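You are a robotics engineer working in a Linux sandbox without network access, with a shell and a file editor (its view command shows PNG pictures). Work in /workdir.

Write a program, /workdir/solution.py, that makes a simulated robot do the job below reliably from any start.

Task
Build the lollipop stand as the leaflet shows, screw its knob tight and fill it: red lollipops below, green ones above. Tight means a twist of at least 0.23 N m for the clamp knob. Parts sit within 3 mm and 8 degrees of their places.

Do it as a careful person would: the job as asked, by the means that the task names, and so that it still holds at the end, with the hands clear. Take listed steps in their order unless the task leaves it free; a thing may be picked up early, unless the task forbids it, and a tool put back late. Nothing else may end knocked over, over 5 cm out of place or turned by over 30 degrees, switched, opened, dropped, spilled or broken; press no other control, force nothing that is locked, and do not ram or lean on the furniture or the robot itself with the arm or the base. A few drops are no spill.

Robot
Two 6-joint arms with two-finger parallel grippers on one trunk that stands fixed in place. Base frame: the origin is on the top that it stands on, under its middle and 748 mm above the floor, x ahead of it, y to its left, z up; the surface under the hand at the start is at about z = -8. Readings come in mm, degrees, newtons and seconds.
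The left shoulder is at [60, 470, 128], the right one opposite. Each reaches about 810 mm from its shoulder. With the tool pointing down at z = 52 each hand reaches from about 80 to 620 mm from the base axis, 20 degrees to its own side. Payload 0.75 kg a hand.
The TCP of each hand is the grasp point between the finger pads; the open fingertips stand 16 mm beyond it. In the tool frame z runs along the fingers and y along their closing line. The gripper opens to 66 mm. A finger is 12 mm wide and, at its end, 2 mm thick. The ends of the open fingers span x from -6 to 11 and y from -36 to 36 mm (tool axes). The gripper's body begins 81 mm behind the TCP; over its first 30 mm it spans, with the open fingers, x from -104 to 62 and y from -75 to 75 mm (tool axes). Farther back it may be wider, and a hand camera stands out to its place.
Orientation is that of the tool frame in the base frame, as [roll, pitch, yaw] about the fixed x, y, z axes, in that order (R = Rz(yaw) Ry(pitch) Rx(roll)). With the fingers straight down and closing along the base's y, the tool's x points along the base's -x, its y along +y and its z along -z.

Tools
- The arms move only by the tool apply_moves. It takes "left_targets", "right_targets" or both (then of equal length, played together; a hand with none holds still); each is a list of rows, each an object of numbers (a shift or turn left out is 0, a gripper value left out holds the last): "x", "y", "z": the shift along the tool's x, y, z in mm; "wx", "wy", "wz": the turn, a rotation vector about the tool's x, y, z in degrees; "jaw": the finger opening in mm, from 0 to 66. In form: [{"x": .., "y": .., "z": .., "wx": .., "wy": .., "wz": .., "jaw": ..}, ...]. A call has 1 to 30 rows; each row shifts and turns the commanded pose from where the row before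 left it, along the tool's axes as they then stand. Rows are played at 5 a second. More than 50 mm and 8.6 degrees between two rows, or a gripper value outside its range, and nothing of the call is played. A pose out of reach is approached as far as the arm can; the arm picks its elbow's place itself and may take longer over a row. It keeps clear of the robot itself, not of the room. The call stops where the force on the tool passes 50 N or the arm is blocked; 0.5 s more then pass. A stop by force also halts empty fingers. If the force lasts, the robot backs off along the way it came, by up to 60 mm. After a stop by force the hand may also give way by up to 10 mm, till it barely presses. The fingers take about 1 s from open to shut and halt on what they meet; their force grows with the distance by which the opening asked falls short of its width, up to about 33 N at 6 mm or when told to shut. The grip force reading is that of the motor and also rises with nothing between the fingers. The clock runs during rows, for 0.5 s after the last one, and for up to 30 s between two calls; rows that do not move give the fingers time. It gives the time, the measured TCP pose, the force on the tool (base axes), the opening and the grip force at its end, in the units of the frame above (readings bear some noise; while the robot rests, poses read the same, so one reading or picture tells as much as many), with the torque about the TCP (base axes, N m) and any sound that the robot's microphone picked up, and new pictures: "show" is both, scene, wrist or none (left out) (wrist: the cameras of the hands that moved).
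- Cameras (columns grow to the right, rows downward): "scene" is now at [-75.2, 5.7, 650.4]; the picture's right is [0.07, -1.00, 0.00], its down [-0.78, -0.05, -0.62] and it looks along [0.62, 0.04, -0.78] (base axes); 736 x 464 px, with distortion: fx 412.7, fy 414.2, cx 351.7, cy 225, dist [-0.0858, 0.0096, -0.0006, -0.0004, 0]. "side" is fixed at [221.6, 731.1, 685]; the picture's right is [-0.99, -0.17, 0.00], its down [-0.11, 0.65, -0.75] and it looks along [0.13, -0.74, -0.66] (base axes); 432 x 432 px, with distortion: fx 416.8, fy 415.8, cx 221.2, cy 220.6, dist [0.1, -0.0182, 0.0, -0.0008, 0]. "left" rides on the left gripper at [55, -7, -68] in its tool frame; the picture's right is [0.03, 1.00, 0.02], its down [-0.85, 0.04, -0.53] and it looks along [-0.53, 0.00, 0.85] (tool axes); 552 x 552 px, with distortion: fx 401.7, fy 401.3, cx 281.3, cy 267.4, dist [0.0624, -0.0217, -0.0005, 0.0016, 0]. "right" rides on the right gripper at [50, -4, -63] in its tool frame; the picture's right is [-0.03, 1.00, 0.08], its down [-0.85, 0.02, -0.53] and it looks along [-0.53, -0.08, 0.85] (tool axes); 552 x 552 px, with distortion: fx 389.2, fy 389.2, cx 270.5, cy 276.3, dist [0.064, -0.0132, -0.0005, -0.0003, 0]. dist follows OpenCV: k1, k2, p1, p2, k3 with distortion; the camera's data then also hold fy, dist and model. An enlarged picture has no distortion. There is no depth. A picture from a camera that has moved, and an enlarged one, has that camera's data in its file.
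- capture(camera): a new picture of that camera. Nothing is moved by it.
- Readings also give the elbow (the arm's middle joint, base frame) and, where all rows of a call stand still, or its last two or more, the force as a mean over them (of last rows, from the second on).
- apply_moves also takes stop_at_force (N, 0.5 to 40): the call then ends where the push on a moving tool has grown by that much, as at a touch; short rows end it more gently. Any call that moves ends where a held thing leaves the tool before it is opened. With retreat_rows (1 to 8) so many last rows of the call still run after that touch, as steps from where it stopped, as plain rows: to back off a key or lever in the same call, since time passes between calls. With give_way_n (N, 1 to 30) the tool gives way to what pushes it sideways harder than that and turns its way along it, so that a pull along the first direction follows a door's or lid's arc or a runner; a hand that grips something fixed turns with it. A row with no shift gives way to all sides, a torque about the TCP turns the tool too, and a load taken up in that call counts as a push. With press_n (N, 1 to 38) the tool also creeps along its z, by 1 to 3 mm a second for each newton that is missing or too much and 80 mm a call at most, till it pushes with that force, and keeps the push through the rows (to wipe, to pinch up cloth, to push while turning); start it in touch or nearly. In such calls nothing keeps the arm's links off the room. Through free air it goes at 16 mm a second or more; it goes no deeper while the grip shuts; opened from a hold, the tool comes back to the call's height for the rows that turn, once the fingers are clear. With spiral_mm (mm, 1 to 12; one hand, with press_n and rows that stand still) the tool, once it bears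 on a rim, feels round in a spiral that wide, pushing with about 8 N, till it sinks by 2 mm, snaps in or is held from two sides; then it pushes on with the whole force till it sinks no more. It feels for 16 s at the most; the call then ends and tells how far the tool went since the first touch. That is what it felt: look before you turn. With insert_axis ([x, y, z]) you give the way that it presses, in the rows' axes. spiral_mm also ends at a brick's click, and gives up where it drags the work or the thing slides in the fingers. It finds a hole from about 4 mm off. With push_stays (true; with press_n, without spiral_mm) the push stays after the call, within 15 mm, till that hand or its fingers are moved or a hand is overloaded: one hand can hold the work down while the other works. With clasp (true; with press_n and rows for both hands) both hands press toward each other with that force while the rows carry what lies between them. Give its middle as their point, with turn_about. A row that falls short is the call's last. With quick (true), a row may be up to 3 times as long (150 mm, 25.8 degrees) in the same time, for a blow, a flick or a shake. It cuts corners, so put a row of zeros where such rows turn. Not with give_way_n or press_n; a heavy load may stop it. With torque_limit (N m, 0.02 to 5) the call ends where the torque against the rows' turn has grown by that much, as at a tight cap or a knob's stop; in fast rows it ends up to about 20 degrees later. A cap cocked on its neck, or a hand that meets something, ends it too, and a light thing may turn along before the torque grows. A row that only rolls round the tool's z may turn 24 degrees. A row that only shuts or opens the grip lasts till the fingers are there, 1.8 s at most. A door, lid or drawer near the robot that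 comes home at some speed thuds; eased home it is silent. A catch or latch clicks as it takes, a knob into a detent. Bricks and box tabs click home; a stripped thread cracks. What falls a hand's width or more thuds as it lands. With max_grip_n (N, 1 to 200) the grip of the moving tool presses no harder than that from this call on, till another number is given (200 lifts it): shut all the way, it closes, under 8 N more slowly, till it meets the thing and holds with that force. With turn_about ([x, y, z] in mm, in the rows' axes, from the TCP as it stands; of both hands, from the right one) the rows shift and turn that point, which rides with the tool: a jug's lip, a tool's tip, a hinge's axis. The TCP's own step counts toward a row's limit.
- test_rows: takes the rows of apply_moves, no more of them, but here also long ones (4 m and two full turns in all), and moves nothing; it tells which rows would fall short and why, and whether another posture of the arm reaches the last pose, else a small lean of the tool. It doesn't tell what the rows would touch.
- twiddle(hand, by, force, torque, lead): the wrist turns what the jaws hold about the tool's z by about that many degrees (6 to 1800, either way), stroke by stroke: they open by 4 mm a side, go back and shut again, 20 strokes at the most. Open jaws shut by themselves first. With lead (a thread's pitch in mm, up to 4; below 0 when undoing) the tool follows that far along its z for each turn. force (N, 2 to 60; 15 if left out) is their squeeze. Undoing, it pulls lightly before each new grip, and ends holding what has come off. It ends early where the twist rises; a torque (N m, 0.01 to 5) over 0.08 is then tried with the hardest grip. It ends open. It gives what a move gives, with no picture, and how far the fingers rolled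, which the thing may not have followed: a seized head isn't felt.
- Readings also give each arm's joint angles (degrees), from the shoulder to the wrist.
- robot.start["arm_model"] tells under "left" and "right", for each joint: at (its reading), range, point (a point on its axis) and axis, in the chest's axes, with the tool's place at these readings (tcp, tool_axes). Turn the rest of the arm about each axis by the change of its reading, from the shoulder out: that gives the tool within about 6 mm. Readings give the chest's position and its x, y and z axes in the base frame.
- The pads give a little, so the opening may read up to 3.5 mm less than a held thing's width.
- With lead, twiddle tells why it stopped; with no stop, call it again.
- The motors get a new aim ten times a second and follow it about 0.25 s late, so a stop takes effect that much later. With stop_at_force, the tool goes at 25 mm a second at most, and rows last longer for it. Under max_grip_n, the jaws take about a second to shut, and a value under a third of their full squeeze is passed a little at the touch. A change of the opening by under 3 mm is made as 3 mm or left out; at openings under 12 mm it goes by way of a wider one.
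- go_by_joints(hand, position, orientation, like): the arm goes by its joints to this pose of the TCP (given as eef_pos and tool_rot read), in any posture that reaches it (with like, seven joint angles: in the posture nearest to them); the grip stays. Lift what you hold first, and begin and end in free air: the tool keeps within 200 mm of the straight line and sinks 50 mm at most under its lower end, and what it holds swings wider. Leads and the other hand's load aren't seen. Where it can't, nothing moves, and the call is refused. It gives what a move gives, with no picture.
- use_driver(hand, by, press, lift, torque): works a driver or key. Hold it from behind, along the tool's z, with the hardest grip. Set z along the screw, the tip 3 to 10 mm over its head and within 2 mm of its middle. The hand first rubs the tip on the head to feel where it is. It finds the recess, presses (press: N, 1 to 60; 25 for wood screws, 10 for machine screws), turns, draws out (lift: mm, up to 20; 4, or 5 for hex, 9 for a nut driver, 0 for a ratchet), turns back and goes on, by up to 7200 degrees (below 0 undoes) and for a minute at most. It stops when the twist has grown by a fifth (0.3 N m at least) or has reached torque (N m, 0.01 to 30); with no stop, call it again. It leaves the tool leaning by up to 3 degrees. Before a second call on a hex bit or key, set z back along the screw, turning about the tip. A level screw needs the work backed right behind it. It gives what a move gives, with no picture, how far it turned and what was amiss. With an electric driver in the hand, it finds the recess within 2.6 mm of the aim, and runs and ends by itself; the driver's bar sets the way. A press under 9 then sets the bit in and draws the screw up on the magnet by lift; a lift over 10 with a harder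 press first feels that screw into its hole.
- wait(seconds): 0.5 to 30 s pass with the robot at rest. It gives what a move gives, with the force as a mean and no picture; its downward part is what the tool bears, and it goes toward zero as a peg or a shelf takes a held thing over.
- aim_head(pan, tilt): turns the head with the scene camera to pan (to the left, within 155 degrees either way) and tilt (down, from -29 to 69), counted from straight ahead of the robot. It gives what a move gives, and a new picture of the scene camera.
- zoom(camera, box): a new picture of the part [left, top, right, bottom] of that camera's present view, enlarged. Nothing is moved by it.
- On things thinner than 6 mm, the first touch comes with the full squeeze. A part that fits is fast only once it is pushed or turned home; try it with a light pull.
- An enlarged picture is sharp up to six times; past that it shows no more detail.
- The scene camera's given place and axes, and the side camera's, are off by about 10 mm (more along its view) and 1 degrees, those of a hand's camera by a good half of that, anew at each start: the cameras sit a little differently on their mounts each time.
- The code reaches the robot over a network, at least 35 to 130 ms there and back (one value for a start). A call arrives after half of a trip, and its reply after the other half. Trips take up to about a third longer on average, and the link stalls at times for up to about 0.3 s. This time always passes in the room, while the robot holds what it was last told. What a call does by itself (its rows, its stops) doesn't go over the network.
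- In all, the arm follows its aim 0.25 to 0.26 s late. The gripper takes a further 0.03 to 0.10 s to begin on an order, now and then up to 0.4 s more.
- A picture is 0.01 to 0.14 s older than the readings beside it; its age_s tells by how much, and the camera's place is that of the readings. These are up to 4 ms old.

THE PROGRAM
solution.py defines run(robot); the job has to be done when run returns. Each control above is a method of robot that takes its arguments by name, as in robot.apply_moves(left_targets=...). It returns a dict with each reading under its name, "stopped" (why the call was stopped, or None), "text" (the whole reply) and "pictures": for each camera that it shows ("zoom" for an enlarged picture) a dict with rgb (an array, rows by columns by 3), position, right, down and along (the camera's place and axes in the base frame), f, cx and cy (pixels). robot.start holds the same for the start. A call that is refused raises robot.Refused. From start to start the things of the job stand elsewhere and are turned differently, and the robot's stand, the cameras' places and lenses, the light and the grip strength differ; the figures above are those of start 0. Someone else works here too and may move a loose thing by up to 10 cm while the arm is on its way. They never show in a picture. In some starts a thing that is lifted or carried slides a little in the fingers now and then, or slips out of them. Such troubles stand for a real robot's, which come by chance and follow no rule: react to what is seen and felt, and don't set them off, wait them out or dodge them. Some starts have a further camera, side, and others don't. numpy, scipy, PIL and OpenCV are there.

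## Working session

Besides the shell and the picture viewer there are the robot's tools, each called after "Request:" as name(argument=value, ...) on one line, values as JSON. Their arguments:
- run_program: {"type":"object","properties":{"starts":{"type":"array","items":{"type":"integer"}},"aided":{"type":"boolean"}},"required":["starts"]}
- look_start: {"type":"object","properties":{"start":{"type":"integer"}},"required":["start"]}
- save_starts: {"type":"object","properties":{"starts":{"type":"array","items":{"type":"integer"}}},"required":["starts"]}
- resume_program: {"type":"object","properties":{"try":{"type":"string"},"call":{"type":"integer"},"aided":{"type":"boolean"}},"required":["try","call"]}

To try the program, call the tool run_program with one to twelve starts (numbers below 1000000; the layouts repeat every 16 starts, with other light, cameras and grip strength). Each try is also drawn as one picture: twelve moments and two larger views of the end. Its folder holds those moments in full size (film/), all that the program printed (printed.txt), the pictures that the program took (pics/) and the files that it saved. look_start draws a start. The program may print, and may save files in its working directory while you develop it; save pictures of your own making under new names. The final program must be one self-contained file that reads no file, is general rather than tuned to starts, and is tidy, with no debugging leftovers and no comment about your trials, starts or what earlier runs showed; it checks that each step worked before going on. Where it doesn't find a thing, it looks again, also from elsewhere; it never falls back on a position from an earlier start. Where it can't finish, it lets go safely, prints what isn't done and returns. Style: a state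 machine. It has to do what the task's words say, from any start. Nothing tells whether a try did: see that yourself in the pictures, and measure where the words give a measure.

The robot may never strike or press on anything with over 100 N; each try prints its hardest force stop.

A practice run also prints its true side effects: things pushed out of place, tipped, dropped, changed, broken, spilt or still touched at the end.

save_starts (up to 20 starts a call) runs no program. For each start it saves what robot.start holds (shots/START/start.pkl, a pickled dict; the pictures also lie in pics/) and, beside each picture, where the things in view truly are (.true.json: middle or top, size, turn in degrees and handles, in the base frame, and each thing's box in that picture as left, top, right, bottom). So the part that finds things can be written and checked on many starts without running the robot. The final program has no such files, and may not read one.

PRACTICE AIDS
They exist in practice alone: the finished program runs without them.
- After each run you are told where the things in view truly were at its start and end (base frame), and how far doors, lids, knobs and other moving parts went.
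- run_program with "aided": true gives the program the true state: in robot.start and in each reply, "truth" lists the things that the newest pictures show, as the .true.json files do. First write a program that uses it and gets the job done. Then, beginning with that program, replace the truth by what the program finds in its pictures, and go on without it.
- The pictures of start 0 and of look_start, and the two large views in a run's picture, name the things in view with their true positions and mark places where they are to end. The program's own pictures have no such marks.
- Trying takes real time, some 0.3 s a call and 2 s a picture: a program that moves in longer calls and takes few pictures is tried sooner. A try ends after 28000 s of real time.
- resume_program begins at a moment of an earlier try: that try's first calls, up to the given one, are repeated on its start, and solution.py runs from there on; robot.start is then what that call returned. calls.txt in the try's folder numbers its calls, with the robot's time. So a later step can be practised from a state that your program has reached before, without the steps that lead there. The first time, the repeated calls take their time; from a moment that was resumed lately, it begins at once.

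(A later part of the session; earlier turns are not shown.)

```bash
cd /workdir/dev; wc -l src/*; cat src/30_arm.py
```

```text
    29 src/00_head.py
   201 src/10_geometry.py
    99 src/20_shapes.py
   265 src/30_arm.py
   120 src/40_pictures.py
   179 src/45_fit.py
   157 src/50_rig.py
   137 src/60_calibration.py
   428 src/70_survey.py
   222 src/80_planner.py
   487 src/90_job.py
  2324 total
# -------------------------------------------------------------------------------- arms

UPPER_ARM = np.array([59.55, 0, 300])
FOREARM, HAND = 300.0, 199.7
LOWEST = np.array([-120, -75, 20, -170, 14, -170]) * DEG
HIGHEST = np.array([120, 66, 170, 170, 122, 170]) * DEG
PARKED = np.array([0, -25, 90, 0, 100, 0]) * DEG
SAG = np.array([0, 0.145, 0.11, 0.53, 0.16, 1.0]) * DEG     # for each N m of weight
DRAG = np.array([0, 0.085, 0.062, 0.05, 0.06, 0]) * DEG     # by friction, for each N m
PLAY = 0.14 * DEG                                           # by friction, with no weight
FAST, SLOW, GENTLE = 36.0, 9.0, 3.0                         # mm a row
TOUCH, LIGHT = 0.7, 2.5                                     # N of grip


class Arm:
    """One arm.  Its joint angles and poses are the true ones, as far as calibration knows."""

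    def __init__(self, robot, side):
        self.robot, self.side = robot, side
        self.nominal = shift([60, 470 if side == "left" else -470, 127.9])
        self.shoulder = self.nominal    # the readings keep to the nominal one
        self.signs = np.array([-1, 1, 1, -1, 1, -1]) if side == "left" else np.ones(6)
        self.error = np.zeros(6)        # true joint angles less those read
        self.trim = np.zeros(6)         # what the motors have lately fallen short by
        self.load = self.hold = None    # the body in the fingers, and its pose in the tool frame
        self.note(robot.start)
        self.command = self.tool        # the pose that the motors aim at
        self.anchored = False           # whether that is known exactly
        self.lens = Picture(robot.start["pictures"][side])
        self.camera = inv(self.tool) @ self.lens.pose

    def note(self, reply):
        pose = shift(reply[self.side + "_eef_pos"])
        pose[:3, :3] = Rotation.from_euler("xyz", reply[self.side + "_tool_rot"], True).as_matrix()
        self.read = np.delete(reply[self.side + "_joint angles"], 2) * self.signs * DEG
        finer = self.solve(self.shoulder @ inv(self.nominal) @ pose)
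        if finer is not None and abs(finer - self.read).max() < DEG:
            self.read = finer
        self.opening = reply[self.side + "_grip_width"]
        self.squeeze = reply[self.side + "_finger_force"]
        self.reply = reply

    @property
    def joints(self):
        return self.read + self.error

    @property
    def tool(self):
        return self.tool_at(self.joints)

    def frames(self, joints):
        """The pose of the link behind each joint."""
        frames, pose = [], self.shoulder
        steps = (0, 0, UPPER_ARM, FOREARM * Z, 0, 0)
        for step, axis, value in zip(steps, (Z, Y, Y, Z, Y, Z), joints):
            link = turn(axis * value)
            link[:3, 3] = step
            pose = pose @ link
            frames.append(pose)
        return frames

    def tool_at(self, joints):
        return self.frames(joints)[5] @ shift(HAND * Z)

    def solve(self, pose):
        pose = inv(self.shoulder) @ pose
        wrist = pose[:3, 3] - HAND * pose[:3, 2]
        upper, crook = norm(UPPER_ARM), math.atan2(UPPER_ARM[0], UPPER_ARM[2])
        cosine = (wrist @ wrist - upper ** 2 - FOREARM ** 2) / (2 * upper * FOREARM)
        if abs(cosine) > 1:
            return None
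        waist, bend = math.atan2(wrist[1], wrist[0]), math.acos(cosine)
        lean = (math.atan2(math.hypot(wrist[0], wrist[1]), wrist[2])
                - math.atan2(FOREARM * math.sin(bend), upper + FOREARM * cosine))
        rest = turn(-Y * (lean + bend)) @ turn(-Z * waist) @ pose
        return np.array([waist, lean - crook, bend + crook, math.atan2(rest[1, 2], rest[0, 2]),
                         math.atan2(math.hypot(rest[0, 2], rest[1, 2]), rest[2, 2]),
                         math.atan2(rest[2, 1], -rest[2, 0])])

    def leeway(self, joints):
        """How far the nearest joint limit is."""
        return min((joints - self.error - LOWEST).min(), (HIGHEST - joints + self.error).min())

    def reach(self, pose, leeway=0.0):
        """The joint angles for a tool pose, or None."""
        joints = self.solve(pose)
        return None if joints is None or self.leeway(joints) < leeway else joints

    def bodies(self, joints=None, opening=None):
        """The hand, its fingers and camera, the forearm and the upper arm."""
        frames = self.frames(self.joints if joints is None else joints)
        tool = frames[5] @ shift(HAND * Z)
        half = Y * (self.opening if opening is None else opening) / 2
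        return [Body("left finger", tool @ shift(half)), Body("right finger", tool @ shift(-half)),
                Body("hand", tool), Body("camera", tool @ self.camera),
                Body("forearm", frames[2]), Body("upper arm", frames[1])]

    def carried(self, joints=None):
        """The load as a list of bodies."""
        tool = self.tool if joints is None else self.tool_at(joints)
        return [self.load.at(tool @ self.hold)] if self.load else []

    def weight(self, joints):
        """The torque of the arm's own weight at each joint, in N m."""
        frames = self.frames(joints)
        masses = ((1, 0.79, (22, 0, 207)), (2, 0.32, (0, 0, 106)), (3, 0.41, (0, 0, -49)),
                  (4, 0.115, (0, 0, 47)), (5, 0.84, (-17, 0, 102)))
        torques = []
        for joint, (frame, axis) in enumerate(zip(frames, (2, 1, 1, 2, 1, 2))):
            lever = sum(mass * (put(frames[link], np.array(middle)) - frame[:3, 3])
                        for link, mass, middle in masses if link >= joint)
            torques.append(9.81e-3 * (frame[1, axis] * lever[0] - frame[0, axis] * lever[1]))
        return np.array(torques)

    def send(self, rows):
        """Plays up to 30 rows.  Tells why they were cut short, if they were."""
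        self.note(self.robot.apply_moves(**{self.side + "_targets": rows}))
        if self.reply["stopped"] or "out of reach" in self.reply["text"]:
            self.command, self.anchored = self.tool_at(self.read), False
            return self.reply["stopped"] or "a pose is out of its reach"
        return None

    def play(self, poses, pause=0):
        """Makes the motors aim at the poses in turn, and then rest for so many rows."""
        for first in range(0, len(poses), 29):
            felt = self.squeeze > TOUCH
            rows, self.command = rows_through(self.command, poses[first:first + 29])
            if why := self.send(rows + [{"x": 0}] * pause):
                raise Setback(f"the {self.side} arm stopped: {why}")
            if self.load and felt and self.squeeze <= TOUCH:
                raise Setback(f"the {self.side} fingers no longer feel the {self.load.kind}")

    def allows(self, path):
        """Whether the robot's own check lets the arm go through the joint angles."""
        lengths = np.cumsum([0, *norm(np.diff(path, axis=0), axis=1)])
        stations = np.array([np.interp(np.linspace(0, lengths[-1], 30), lengths, column)
                             for column in np.transpose(path)]).T
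        rows, _ = rows_through(self.command, [self.aim(joints) for joints in stations])
        reply = self.robot.test_rows(**{self.side + "_targets": rows})
        trace("  oracle", reply["text"][-220:]) if "fall short" in reply["text"] else 0  # DEV
        return "fall short" not in reply["text"]

    def anchor(self):
        """In free air: makes the motors aim at a known pose, where the arm is."""
        self.trim = np.zeros(6)
        aim = self.aim(self.joints)
        pose = self.nominal @ inv(self.shoulder) @ aim
        turns = Rotation.from_matrix(pose[:3, :3]).as_euler("xyz", True)
        self.note(self.robot.go_by_joints(
            hand=self.side, position=pose[:3, 3].tolist(), orientation=turns.tolist(),
            like=np.insert(self.read * self.signs / DEG, 2, 0).tolist()))
        self.command, self.anchored = aim, True

    def follow(self, path, speed):
        """Goes through the joint angles, leading each joint by its sag and its friction."""
        dense = np.vstack([np.linspace(a, b, math.ceil(abs(b - a).max() / (3 * DEG)), False)
                           for a, b in zip(path, path[1:])] + [path[-1]])
        poses = [self.tool_at(joints) for joints in dense]
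        lengths = [max(norm(b[:3, 3] - a[:3, 3]), 230 * norm(b[:3, :3] - a[:3, :3]), 250 * swing)
                   for a, b, swing in zip(poses, poses[1:], abs(np.diff(dense, axis=0)).max(1))]
        lengths = np.cumsum([0] + lengths)
        count = math.ceil(lengths[-1] / speed) + 2
        strides = np.cumsum([min(k + 1, count - k, 3) for k in range(count)])
        stations = np.array([np.interp(strides / strides[-1] * lengths[-1], lengths, column)
                             for column in dense.T]).T
        ways = np.clip(np.diff(stations, axis=0, prepend=dense[:1]) / (0.01 * DEG), -1, 1)
        aims = [self.command]
        for joints, way in zip(stations, ways):
            aims += poses_between(aims[-1], self.aim(joints, way), 48, 8.4 * DEG)
        self.play(aims[1:], 1)

    def aim(self, joints, way=0):
        """The pose that the motors must aim at for the joints to get there, each going its way."""
        weight = self.weight(joints)
        lead = self.trim - SAG * weight + (PLAY + DRAG * abs(weight)) * way
        return self.tool_at(joints - self.error + lead)

    def line(self, start, goal, leeway=-3 * DEG):
        """Joint angles along the straight way between two tool poses, or None."""
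        path = [self.reach(pose, leeway) for pose in (start, *poses_between(start, goal, 8, 4 * DEG))]
        if any(joints is None for joints in path) or abs(np.diff(path, axis=0)).max() > 25 * DEG:
            return None
        return path

    def slide(self, goal, speed=SLOW):
        """Goes straight to a tool pose."""
        path = self.line(self.tool, goal)
        if path is None:
            raise Setback(f"the {self.side} arm cannot go straight there")
        self.follow(path, speed)
        return path[-1]

    def settle(self, goal, speed=SLOW):
        """Goes straight to a tool pose in free air, and learns what it falls short by."""
        wanted = self.slide(goal, speed)
        self.trim = np.clip(self.trim + 0.7 * (wanted - self.joints), -1.5 * DEG, 1.5 * DEG)

    def arrive(self, goal, back, tolerance):
        """Comes to a tool pose from the way back, and again till it meets it."""
        self.settle(shift(10 * back) @ goal)
        for limit in (tolerance, tolerance, 1.5 * tolerance, 3.5):
            self.settle(goal, GENTLE)
            miss = self.tool[:3, 3] - goal[:3, 3]
            trace("  arrive", miss, turn_of(self.tool @ inv(goal)) / DEG)  # DEV
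            if norm(miss - 0.5 * (miss @ back) * back) < limit:
                return
            self.slide(shift(8 * back) @ goal)
        raise Setback(f"the {self.side} hand does not get to its place")

    def grip(self, opening):
        self.send([{"jaw": float(np.clip(opening, 0, 66))}])
        trace("  grip stop", self.reply["stopped"][:70], self.opening, self.squeeze) if self.reply["stopped"] and "held thing" not in self.reply["stopped"] else 0  # DEV

    def narrow(self, opening):
        """Closes to the opening without bearing down on what the fingers may touch there.

        They do so when they halt wider than they were asked to, so the last 3 mm, which are the
        least that they move, are asked for as less."""
        self.grip(opening + 3)
        self.grip(self.opening - 2.2)

    def clasp(self, width):
        """Takes a soft thing lightly, by closing a millimetre farther at each try.

        The last order is too small to move the fingers.  It keeps the robot from taking them
        for empty because they are just where they were asked to be."""
        self.narrow(width + 2)
        for _ in range(10):
            if self.squeeze > LIGHT:
                break
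            self.grip(self.opening + 5)
            self.narrow(self.opening - 6)
        self.grip(self.opening + 1)

    def holds(self, width):
        return self.squeeze > TOUCH and width - 5 < self.opening < width + 3

    def roll(self, turned):
        """Turns the last joint alone."""
        self.play([self.command @ turn(Z * turned)])

    @property
    def twist(self):
        """The torque against a roll to the right, with the wrist's own friction, in N m."""
        return -self.tool_at(self.read)[:3, 2] @ self.reply[self.side + "_ft_torque"]


def poses_between(start, goal, stride, swing):
    """Poses along the straight way after the start, no farther apart than stride and swing."""
    step = np.r_[goal[:3, 3] - start[:3, 3], turn_of(goal @ inv(start))]
    count = math.ceil(max(norm(step[:3]) / stride, norm(step[3:]) / swing, 1))
    return [nudged(start, step * (k + 1) / count) for k in range(count)]


def rows_through(aim, poses):
    """Rows from the aim through the poses, rounded as the robot rounds them, and their end."""
    rows = []
    for pose in poses:
        move = inv(aim) @ pose
        step, swing = move[:3, 3].round(1), (turn_of(move) / DEG).round(2)
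        aim = aim @ shift(step) @ turn(swing * DEG)
        rows.append(dict(zip(("x", "y", "z", "wx", "wy", "wz"), np.r_[step, swing].tolist())))
    return rows, aim
```

```bash
cd /workdir/dev; cat src/90_job.py
```

```text
# ------------------------------------------------------------------------ state machine

ORDER = ["foot", *STACK, *["red"] * 4, *["green"] * 4]      # the leaflet's steps
ROUNDS = 16     # rounds of looking and trying that one step may take
STROKE = 300 * DEG      # by which the knob is turned with one grip
TIGHT = 0.23    # N m that the task asks for


def lower_end(thing):
    return thing.outward(-STICK * Z) if thing.kind in LOLLIPOPS else thing.place


def off_seat(thing, seat):
    """How far the thing's lower end is from where it belongs."""
    return lower_end(thing) - lower_end(thing.at(seated(seat)))


def is_home(thing, seat):
    miss, rest = off_seat(thing, seat), THREAD if thing.kind == "knob" else 0
    return norm(miss[:2]) < 4 and miss[2] < rest + 4 and angle(thing.axis, Z) < 9 * DEG


def aligned(pose, seat, kind):
    """The thing's pose brought to the seat by the least turn."""
    goal = seated(seat)
    spin = turn_of(inv(goal) @ swung(pose, goal[:3, 2]))[2]
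    if kind in SOCKETS:
        spin = round(spin / (90 * DEG)) * 90 * DEG
    return goal @ turn(Z * spin)


class Job:
    """Each state is a method that does its step, checks it and returns the next state."""

    def __init__(self, robot):
        self.robot, self.rig = robot, Rig(robot)
        self.survey = Survey(self.rig)
        self.calibrated = self.tight = False
        self.rounds = Counter()                 # for each step
        self.thing, self.seats = None, []       # what is being handled, and where it belongs
        self.take = self.leave = None           # the moves planned for it
        self.tries = 0                          # to mount it as it is held
        self.twists = []                        # as read while the knob turned freely
        self.twist = 0.0                        # what the knob has borne
        self.jammed = False                     # whether the knob has got stiff too high up

    def run(self):
        state = self.calibrate
        state = getattr(self, getattr(self, "resume", "calibrate"))  # DEV
        while state:
            self.resume = state.__name__; trace("STATE", self.resume); snapshot(self); checkpoint(self)  # DEV
            try:
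                state = state()
            except Exception as trouble:    # whatever it is, the hands must still be freed
                print(f"Setback in {state.__name__}: {trouble}")
                trace("SETBACK", trouble, "" if isinstance(trouble, (Setback, self.robot.Refused)) else "BUG " + traceback.format_exc().replace("\n", " | "))  # DEV
                state = self.recover if self.may_go_on() else self.give_up

    def missing(self):
        built = Counter(part.kind for part in self.survey.stand)
        return list((Counter(ORDER) - built).elements())

    def may_go_on(self):
        step = len(self.missing()), self.tight
        self.rounds[step] += 1
        return self.rounds[step] <= ROUNDS

    # The states.

    def calibrate(self):
        """Raises the arms, and finds out where they and the cameras truly are."""
        rig = self.rig
        for arm in rig.arms:
            arm.anchor()
            raised = np.r_[arm.joints[0], PARKED[1:5], arm.joints[5]]
            arm.follow([arm.joints, raised], FAST)
            arm.follow([raised, PARKED], FAST)
        rig.things = [Body("headroom", np.eye(4))]
        calibration = Calibration(rig)
        calibration.find_marks()
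        for arm in rig.arms:
            calibration.tour(arm)
        calibration.solve()
        rig.things = []
        self.survey.find_leaflet(calibration.album)
        self.calibrated = True
        return self.look

    def look(self):
        """Brings the model of the table up to date."""
        self.rig.park()
        self.survey.update()
        return self.choose if self.may_go_on() else self.give_up

    def choose(self):
        """Picks the thing for the next step."""
        survey = self.survey
        if self.leave and self.arm.load:
            return self.replan
        if survey.built("knob") and not self.tight:
            return self.steady
        if not self.missing():
            return self.finish
        self.thing = min(survey.loose(self.missing()[0]), default=None,
                         key=lambda thing: survey.visits(thing) + len(survey.burdens(thing)))
        return self.inspect if self.thing else self.search

    def search(self):
        """Looks from elsewhere for a thing that the head does not see."""
        kind = self.missing()[0]
        if not self.survey.search(kind):
            raise Setback(f"no {kind} is to be found")
        return self.choose

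    def inspect(self):
        """Takes a close look at the chosen thing."""
        self.thing = self.survey.inspect(self.thing)
        if self.thing is None:
            return self.look
        if self.thing.kind == "foot":
            self.survey.stand.append(self.thing)
            return self.choose
        return self.plan

    def plan(self):
        """Plans the thing's moves, or turns to another one that must first get out of its way."""
        survey, thing = self.survey, self.thing
        self.seats = free_seats(thing.kind, survey.stand) if thing.kind == self.missing()[0] else []
        planner = Planner(self.rig, thing, self.seats)
        in_the_way = [other for other in survey.burdens(thing) if survey.visits(other) < 4]
        if not in_the_way:
            if plan := planner.plan():
                self.take, self.leave = plan
                return self.pick
            in_the_way = [other for other in survey.near(Crowd([thing]), [*STACK, *LOLLIPOPS], 30)
                          if other is not thing and survey.visits(other) < 2]
        if in_the_way:
            self.thing = min(in_the_way, key=survey.visits)
            return self.inspect
        if thing.kind in LOLLIPOPS and (move := planner.dragging()):
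            trace("plan", thing.kind, "takes by the stick", move.cost, move.tool[:3, 2], move.site.way, move.opening)  # DEV
            self.take = self.leave = move
            return self.drag
        raise Setback(f"no hand can take the {thing.kind} where it lies")

    def pick(self):
        """Takes the thing and lifts it."""
        arm = self.arm
        arm.hold = self.close_on(self.thing, self.take)
        arm.load, self.tries = self.thing, 0
        self.survey.forget(self.thing)
        gripped = arm.tool
        for step in self.take.site.way:
            arm.slide(shift(step) @ gripped)
        return self.aim if self.leave.site.seat else self.lay

    def drag(self):
        """Sweeps a lollipop whose head no hand can get at aside, its stick loose in the fingers."""
        arm, way = self.arm, shift(self.take.site.way[0])
        self.approach(self.thing, self.take)
        arm.slide(way @ arm.tool, GENTLE)
        self.thing.pose = way @ self.thing.pose
        self.rig.withdraw(arm)
        self.survey.forget(self.thing)
        return self.look

    def replan(self):
        """Finds a new way to mount what is held or, failing that, to lay it down."""
        self.rig.travel(self.rig.other(self.arm), PARKED)
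        planner = Planner(self.rig, self.thing, self.seats)
        grasp = self.leave.grasp._replace(hold=self.arm.hold)
        self.tries += 1
        leave = (self.tries < 4 and planner.mount(grasp)) or planner.lay(grasp)
        if leave is None:
            raise Setback(f"there is no place to lay the {self.thing.kind} down")
        self.leave = leave
        return self.aim if leave.site.seat else self.lay

    def lay(self):
        """Lays the load on the table."""
        leave, arm = self.leave, self.arm
        tool = leave.site.pose @ inv(arm.hold)
        self.rig.travel(arm, arm.reach(shift(leave.site.way[-1]) @ leave.tool))
        arm.settle(shift(10 * Z) @ tool)
        arm.slide(tool, GENTLE)
        return self.release

    def aim(self):
        """Holds the load over its seat, and measures from two sides how it sits in the fingers."""
        rig, arm, leave = self.rig, self.arm, self.leave
        rig.travel(arm, arm.reach(shift(leave.site.way[-1]) @ leave.tool))
        arm.hold = inv(arm.tool) @ self.measured(arm.carried()[0]).pose
        as_planned = norm(turn_of(self.seated_tool() @ inv(leave.tool))) < 7 * DEG
        return self.insert if as_planned else self.replan

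    def insert(self):
        """Lowers the load to its seat, and checks that it is there before it is let go."""
        arm, seat = self.arm, self.leave.site.seat
        for _ in range(3):
            arm.arrive(shift((seat.depth + 5) * Z) @ self.seated_tool(), Z, 0.7)
            held = arm.carried()[0]
            pictures = self.survey.on_stand(self.glance(), held)
            found, share = fit(held, pictures, self.survey.around(), 0.7, 0.5)
            trace("glance", found.place - held.place, turn_of(found.pose @ inv(held.pose)) / DEG, share, "off", off_seat(found, seat))  # DEV
            if share < 0.35:
                return self.again("has slid in the fingers")
            arm.hold = inv(arm.tool) @ found.pose
            if norm(off_seat(found, seat)[:2]) < 0.8:
                break
        tool = self.seated_tool()
        rest = THREAD * self.thing.scale if self.thing.kind == "knob" else 0
        for height in np.linspace(seat.depth, rest - 2, math.ceil(seat.depth / 10) + 1)[1:]:
            goal = shift(height * Z) @ tool
            arm.slide(goal, GENTLE)
            trace("down", height, arm.tool[:3, 3] - goal[:3, 3], turn_of(arm.tool @ inv(tool)) / DEG, arm.reply[arm.side + "_force"], arm.opening)  # DEV
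            if not self.work_in(goal, 3.5 + max(rest - height, 0)):
                break
        found = self.measured(arm.carried()[0])
        arm.hold = inv(arm.tool) @ found.pose
        trace("seated", off_seat(found, seat), found.axis)  # DEV
        return self.release if is_home(found, seat) else self.again("did not go home")

    def release(self):
        """Lets go of the load.  A part on the table that clings to a finger is gripped anew."""
        arm, thing, seat = self.arm, self.thing, self.leave.site.seat
        thing.pose, arm.load = arm.tool @ arm.hold, None
        self.rig.things.append(thing)
        arm.grip(self.leave.opening)
        if not seat and thing.kind in STACK and not self.survey.spot(thing, thing.pose, arm):
            arm.grip(0)
            arm.grip(self.leave.opening)
        self.rig.withdraw(arm)
        return self.verify if seat else self.look

    def verify(self):
        """Checks that the thing stays in its seat with the hand off it."""
        thing, seat = self.thing, self.leave.site.seat
        thing.pose = self.measured(thing).pose
        trace("mounted", thing.kind, off_seat(thing, seat), thing.axis)  # DEV
        if not is_home(thing, seat):
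            site = Site(thing.pose, [(seat.depth + HOVER - off_seat(thing, seat)[2]) * Z])
            _, plan, _ = Planner(self.rig, thing, self.seats).options(site)
            if plan is None or not self.may_go_on():
                raise Setback(f"the {thing.kind} does not sit in its place")
            self.take, self.leave = plan
            return self.pick
        if thing.kind in STACK:
            thing.pose = aligned(thing.pose, seat, thing.kind)
        self.survey.stand.append(thing)
        return self.look

    def steady(self):
        """Holds the stand by a socket, so that it cannot turn along with the knob."""
        tier, knob = (self.survey.built(kind)[0] for kind in ("large tier", "knob"))
        ghosts = [Body("turning hand", knob.pose), *self.arm.bodies(self.over_knob(0))[4:]]
        move = Planner(self.rig, tier, more=ghosts).steadying(self.rig.other(self.arm))
        if move is None:
            raise Setback("the free hand cannot hold the stand")
        self.close_on(tier, move)
        self.twists = []
        return self.unscrew if self.jammed else self.screw

    def unscrew(self):
        """Turns a jammed knob back by one stroke."""
        self.grip_knob(STROKE / 2)
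        for _ in range(20):
            self.arm.roll(-STROKE / 20)
        self.jammed = False
        return self.screw

    def screw(self):
        """Turns the knob by one stroke, or till the twist rises."""
        arm = self.arm
        self.grip_knob(-STROKE / 2)
        while arm.joints[5] < STROKE / 2:
            arm.roll(STROKE / 20)
            self.twists.append(arm.twist)
            if arm.twist > min(np.median(self.twists), 0.1) + 0.15:
                trace("stiff", np.array(self.twists[-20:]))  # DEV
                return self.tighten
        trace("stroke", np.array(self.twists[-20:]), arm.tool[:3, 3], arm.reply[arm.side + "_force"], self.rig.other(arm).tool[:3, 3])  # DEV
        if len(self.twists) > 12 * 20:
            raise Setback("the knob turns without getting tight")
        return self.screw

    def tighten(self):
        """Turns the knob on in small steps, till the twist stays well over what is asked."""
        arm, twists = self.arm, [0, 0, 0]
        friction = np.clip(np.median(self.twists), 0, 0.1)
        self.grip_knob(-STROKE / 4)
        while len(twists) < 30 and min(twists[-3:]) < 1.6 * TIGHT and twists[-1] < 2.5 * TIGHT:
            arm.roll((3 if twists[-1] < 1.6 * TIGHT else 1) * DEG)
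            twists.append(arm.twist - friction)
            self.rig.other(arm).note(arm.reply); trace("twist", twists[-1], arm.joints[5] / DEG, arm.tool[:3, 3], arm.reply[arm.side + "_force"], self.rig.other(arm).tool[:3, 3], arm.reply[self.rig.other(arm).side + "_force"])  # DEV
        arm.roll(-4 * DEG)
        self.twist = max(map(min, zip(twists, twists[1:], twists[2:])))
        return self.check_knob if self.twist > 1.2 * TIGHT else self.screw

    def check_knob(self):
        """Lets go of the stand, and checks that the knob has come down on the small tier."""
        self.open_up(self.arm)
        self.open_up(self.rig.other(self.arm))
        knob = self.survey.built("knob")[0]
        gap = off_seat(self.measured(knob), self.leave.site.seat)[2]
        trace("knob gap", gap, self.twist, len(self.twists))  # DEV
        self.jammed = gap > 3
        if self.jammed:
            raise Setback("the knob is stiff before it is down")
        print(f"The knob is tight with a twist of {self.twist:.2f} N m.")
        self.tight = True
        return self.look

    def recover(self):
        """After a setback: frees the hands."""
        if not self.calibrated:
            return self.calibrate
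        if self.leave and self.arm.load and not self.arm.holds(self.leave.grasp.width):
            return self.check_load
        self.free_hands()
        return self.look

    def check_load(self):
        """Finds out what has become of a load that the fingers no longer feel."""
        arm, site = self.arm, self.leave.site
        load = arm.carried()[0]
        miss = lower_end(load) - lower_end(load.at(site.pose))
        arrived = norm(miss) < 12
        if arrived or not self.survey.spot(load, load.pose, arm, 4):
            print(f"The {load.kind} has slipped out of the fingers.")
            if site.seat and norm(miss[:2]) < 5:
                arm.hold = inv(arm.tool) @ aligned(load.pose, site.seat, load.kind)
                return self.release
            if arrived:
                return self.release
            arm.load = None
        self.free_hands()
        return self.look

    def finish(self):
        """The job is done, and the arms are parked."""
        print("The stand is built, tight and filled.")

    def give_up(self):
        """Lays down what is held, draws the hands back and tells what is not done."""
        self.seats = []
        for _ in range(4):
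            try:
                self.free_hands()
                if self.leave and self.arm.load:
                    self.replan()
                    self.lay()
                    self.release()
                self.rig.park()
                break
            except Exception as trouble:
                print(f"Setback in clearing the hands: {trouble}")
        print("Not done:", ", ".join(self.missing() + ["tightening the knob"] * (not self.tight)))

    # What the states share.

    @property
    def arm(self):
        return self.leave.grasp.arm

    def approach(self, thing, move):
        """Brings the open fingers round the thing if it is still there.  Gives its pose."""
        rig, arm = self.rig, move.grasp.arm
        rig.tried.append(move.tool)
        rig.travel(rig.other(arm), PARKED)
        arm.grip(move.opening)
        rig.travel(arm, arm.reach(move.tool @ shift(-BACK * Z)))
        found = self.survey.spot(thing, move.site.pose, arm)
        if not found:
            raise Setback(f"the {thing.kind} is no longer where it was")
        arm.arrive(found.pose @ inv(move.grasp.hold), -move.tool[:3, 2], 1.0)
        return found.pose

    def close_on(self, thing, move):
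        """Grips the thing.  Gives its pose in the tool frame."""
        arm, hold, width, _ = move.grasp
        pose = self.approach(thing, move)
        if thing.kind in LOLLIPOPS:
            arm.clasp(width)
        else:
            arm.grip(0)
        trace("grip", arm.opening, width, arm.reply[arm.side + "_finger_force"])  # DEV
        if not arm.holds(width):
            arm.grip(move.opening)
            raise Setback(f"the fingers did not close on the {thing.kind}")
        miss = (inv(arm.tool) @ pose @ inv(hold))[:3, 3]
        return shift(miss * (1, 0, 1)) @ hold

    def over_knob(self, height, roll=0.0):
        """The joint angles with which the hand is that far over its grip on the knob."""
        knob = self.survey.built("knob")[0]
        joints = self.arm.solve(knob.pose @ shift((24 + height) * Z) @ turn(Y * math.pi))
        if joints is None:
            raise Setback("the knob is out of reach")
        return np.r_[joints[:5], roll]

    def grip_knob(self, roll):
        """Takes a new grip on the knob, and bears down on it lightly."""
        rig, arm = self.rig, self.arm
        self.open_up(arm)
        arm.grip(self.leave.opening)
        rig.travel(arm, self.over_knob(35, roll))
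        picture = rig.picture(arm)
        if not self.survey.fit_stand([picture], [self.survey.stand[0].pose], 2):
            raise Setback("the stand is no longer where it was")
        show("screw", [picture], self.survey.stand)  # DEV
        arm.arrive(arm.tool_at(self.over_knob(0, roll)), Z, 1.0)
        arm.grip(0)
        if not arm.holds(self.leave.grasp.width):
            raise Setback("the fingers did not close on the knob")
        arm.slide(shift(-4 * Z) @ arm.tool, GENTLE)

    def seated_tool(self):
        """The tool's pose that brings the load to its seat, as it is held now."""
        hold = self.arm.hold
        return aligned(self.leave.tool @ hold, self.leave.site.seat, self.thing.kind) @ inv(hold)

    def scene(self):
        """The middle and the radius of a ball round the stand and a load over it."""
        foot = self.survey.stand[0]
        return foot.outward(105 * Z), 125 * foot.scale

    def glance(self):
        """Pictures of the stand by the head and by the free hand, from where that is."""
        return [self.rig.close_up(*self.scene(), arm) for arm in (None, self.rig.other(self.arm))]

    def measured(self, thing):
        """The thing at its seat or over it, fitted from two sides against the stand."""
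        survey, arm, leave, seat = self.survey, self.arm, self.leave, self.leave.site.seat
        mouth = lower_end(thing.at(seated(seat))) + (seat.depth + 2) * Z
        points = np.vstack([np.linspace(mouth, mouth + 36 * Z, 14),
                            mouth + 12 * np.array([X, Y, -X, -Y]), landmarks(seat.bearer, 6)])
        ghosts = arm.bodies(arm.reach(leave.tool))[2:]
        ghosts += arm.bodies(arm.reach(leave.tool @ shift(-BACK * Z)))[2:]
        pictures = survey.views(self.rig.other(arm), thing, points, self.glance(), self.scene(),
                                (12, 45), ghosts)
        pictures = survey.on_stand(pictures, thing)
        found, share = survey.refit(thing, pictures)
        trace("measured", found.place - thing.place, turn_of(found.pose @ inv(thing.pose)) / DEG if thing.kind not in LOLLIPOPS else found.axis, len(pictures), share)  # DEV
        show("measured", pictures, [found, *survey.stand])  # DEV
        if share < 0.33:
            survey.forget(thing)
            raise Setback(f"the {thing.kind} is not to be seen at its seat")
        return found

    def work_in(self, goal, lag):
        """Where the load has stuck on its way down, stirs it lightly.  Tells whether it went."""
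        arm = self.arm
        for radius in (1.5, 2.5):
            if arm.tool[2, 3] - goal[2, 3] < lag:
                break
            twist = 3 * radius * DEG if self.thing.kind in SOCKETS else 0
            load = goal @ arm.hold
            poses = [nudged(load, np.r_[radius * math.cos(phase), radius * math.sin(phase), 0,
                                        0, 0, twist * math.sin(phase)]) @ inv(arm.hold)
                     for phase in np.arange(0, 361, 45) * DEG]
            path = [arm.reach(pose, -3 * DEG) for pose in (goal, *poses, goal)]
            arm.follow([joints for joints in path if joints is not None], GENTLE)
            trace("stirred", radius, arm.tool[:3, 3] - goal[:3, 3])  # DEV
        return arm.tool[2, 3] - goal[2, 3] < lag

    def again(self, why):
        """Lifts the load off its seat for another try."""
        print(f"The {self.thing.kind} {why}.")
        seat = self.leave.site.seat
        rise = seat.depth + HOVER - off_seat(self.arm.carried()[0], seat)[2]
        self.arm.slide(shift(rise * Z) @ self.arm.tool)
        return self.replan

    def open_up(self, arm):
        """Frees a hand that holds on to something or is near things."""
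        if arm.squeeze > TOUCH and not arm.load:
            arm.grip(arm.opening + 12)
        self.rig.withdraw(arm)

    def free_hands(self):
        for arm in sorted(self.rig.arms, key=lambda arm: -arm.tool[2, 3]):
            self.open_up(arm)


def run(robot):
    robot = Recorder(robot)  # DEV
    Job(robot).run()
```

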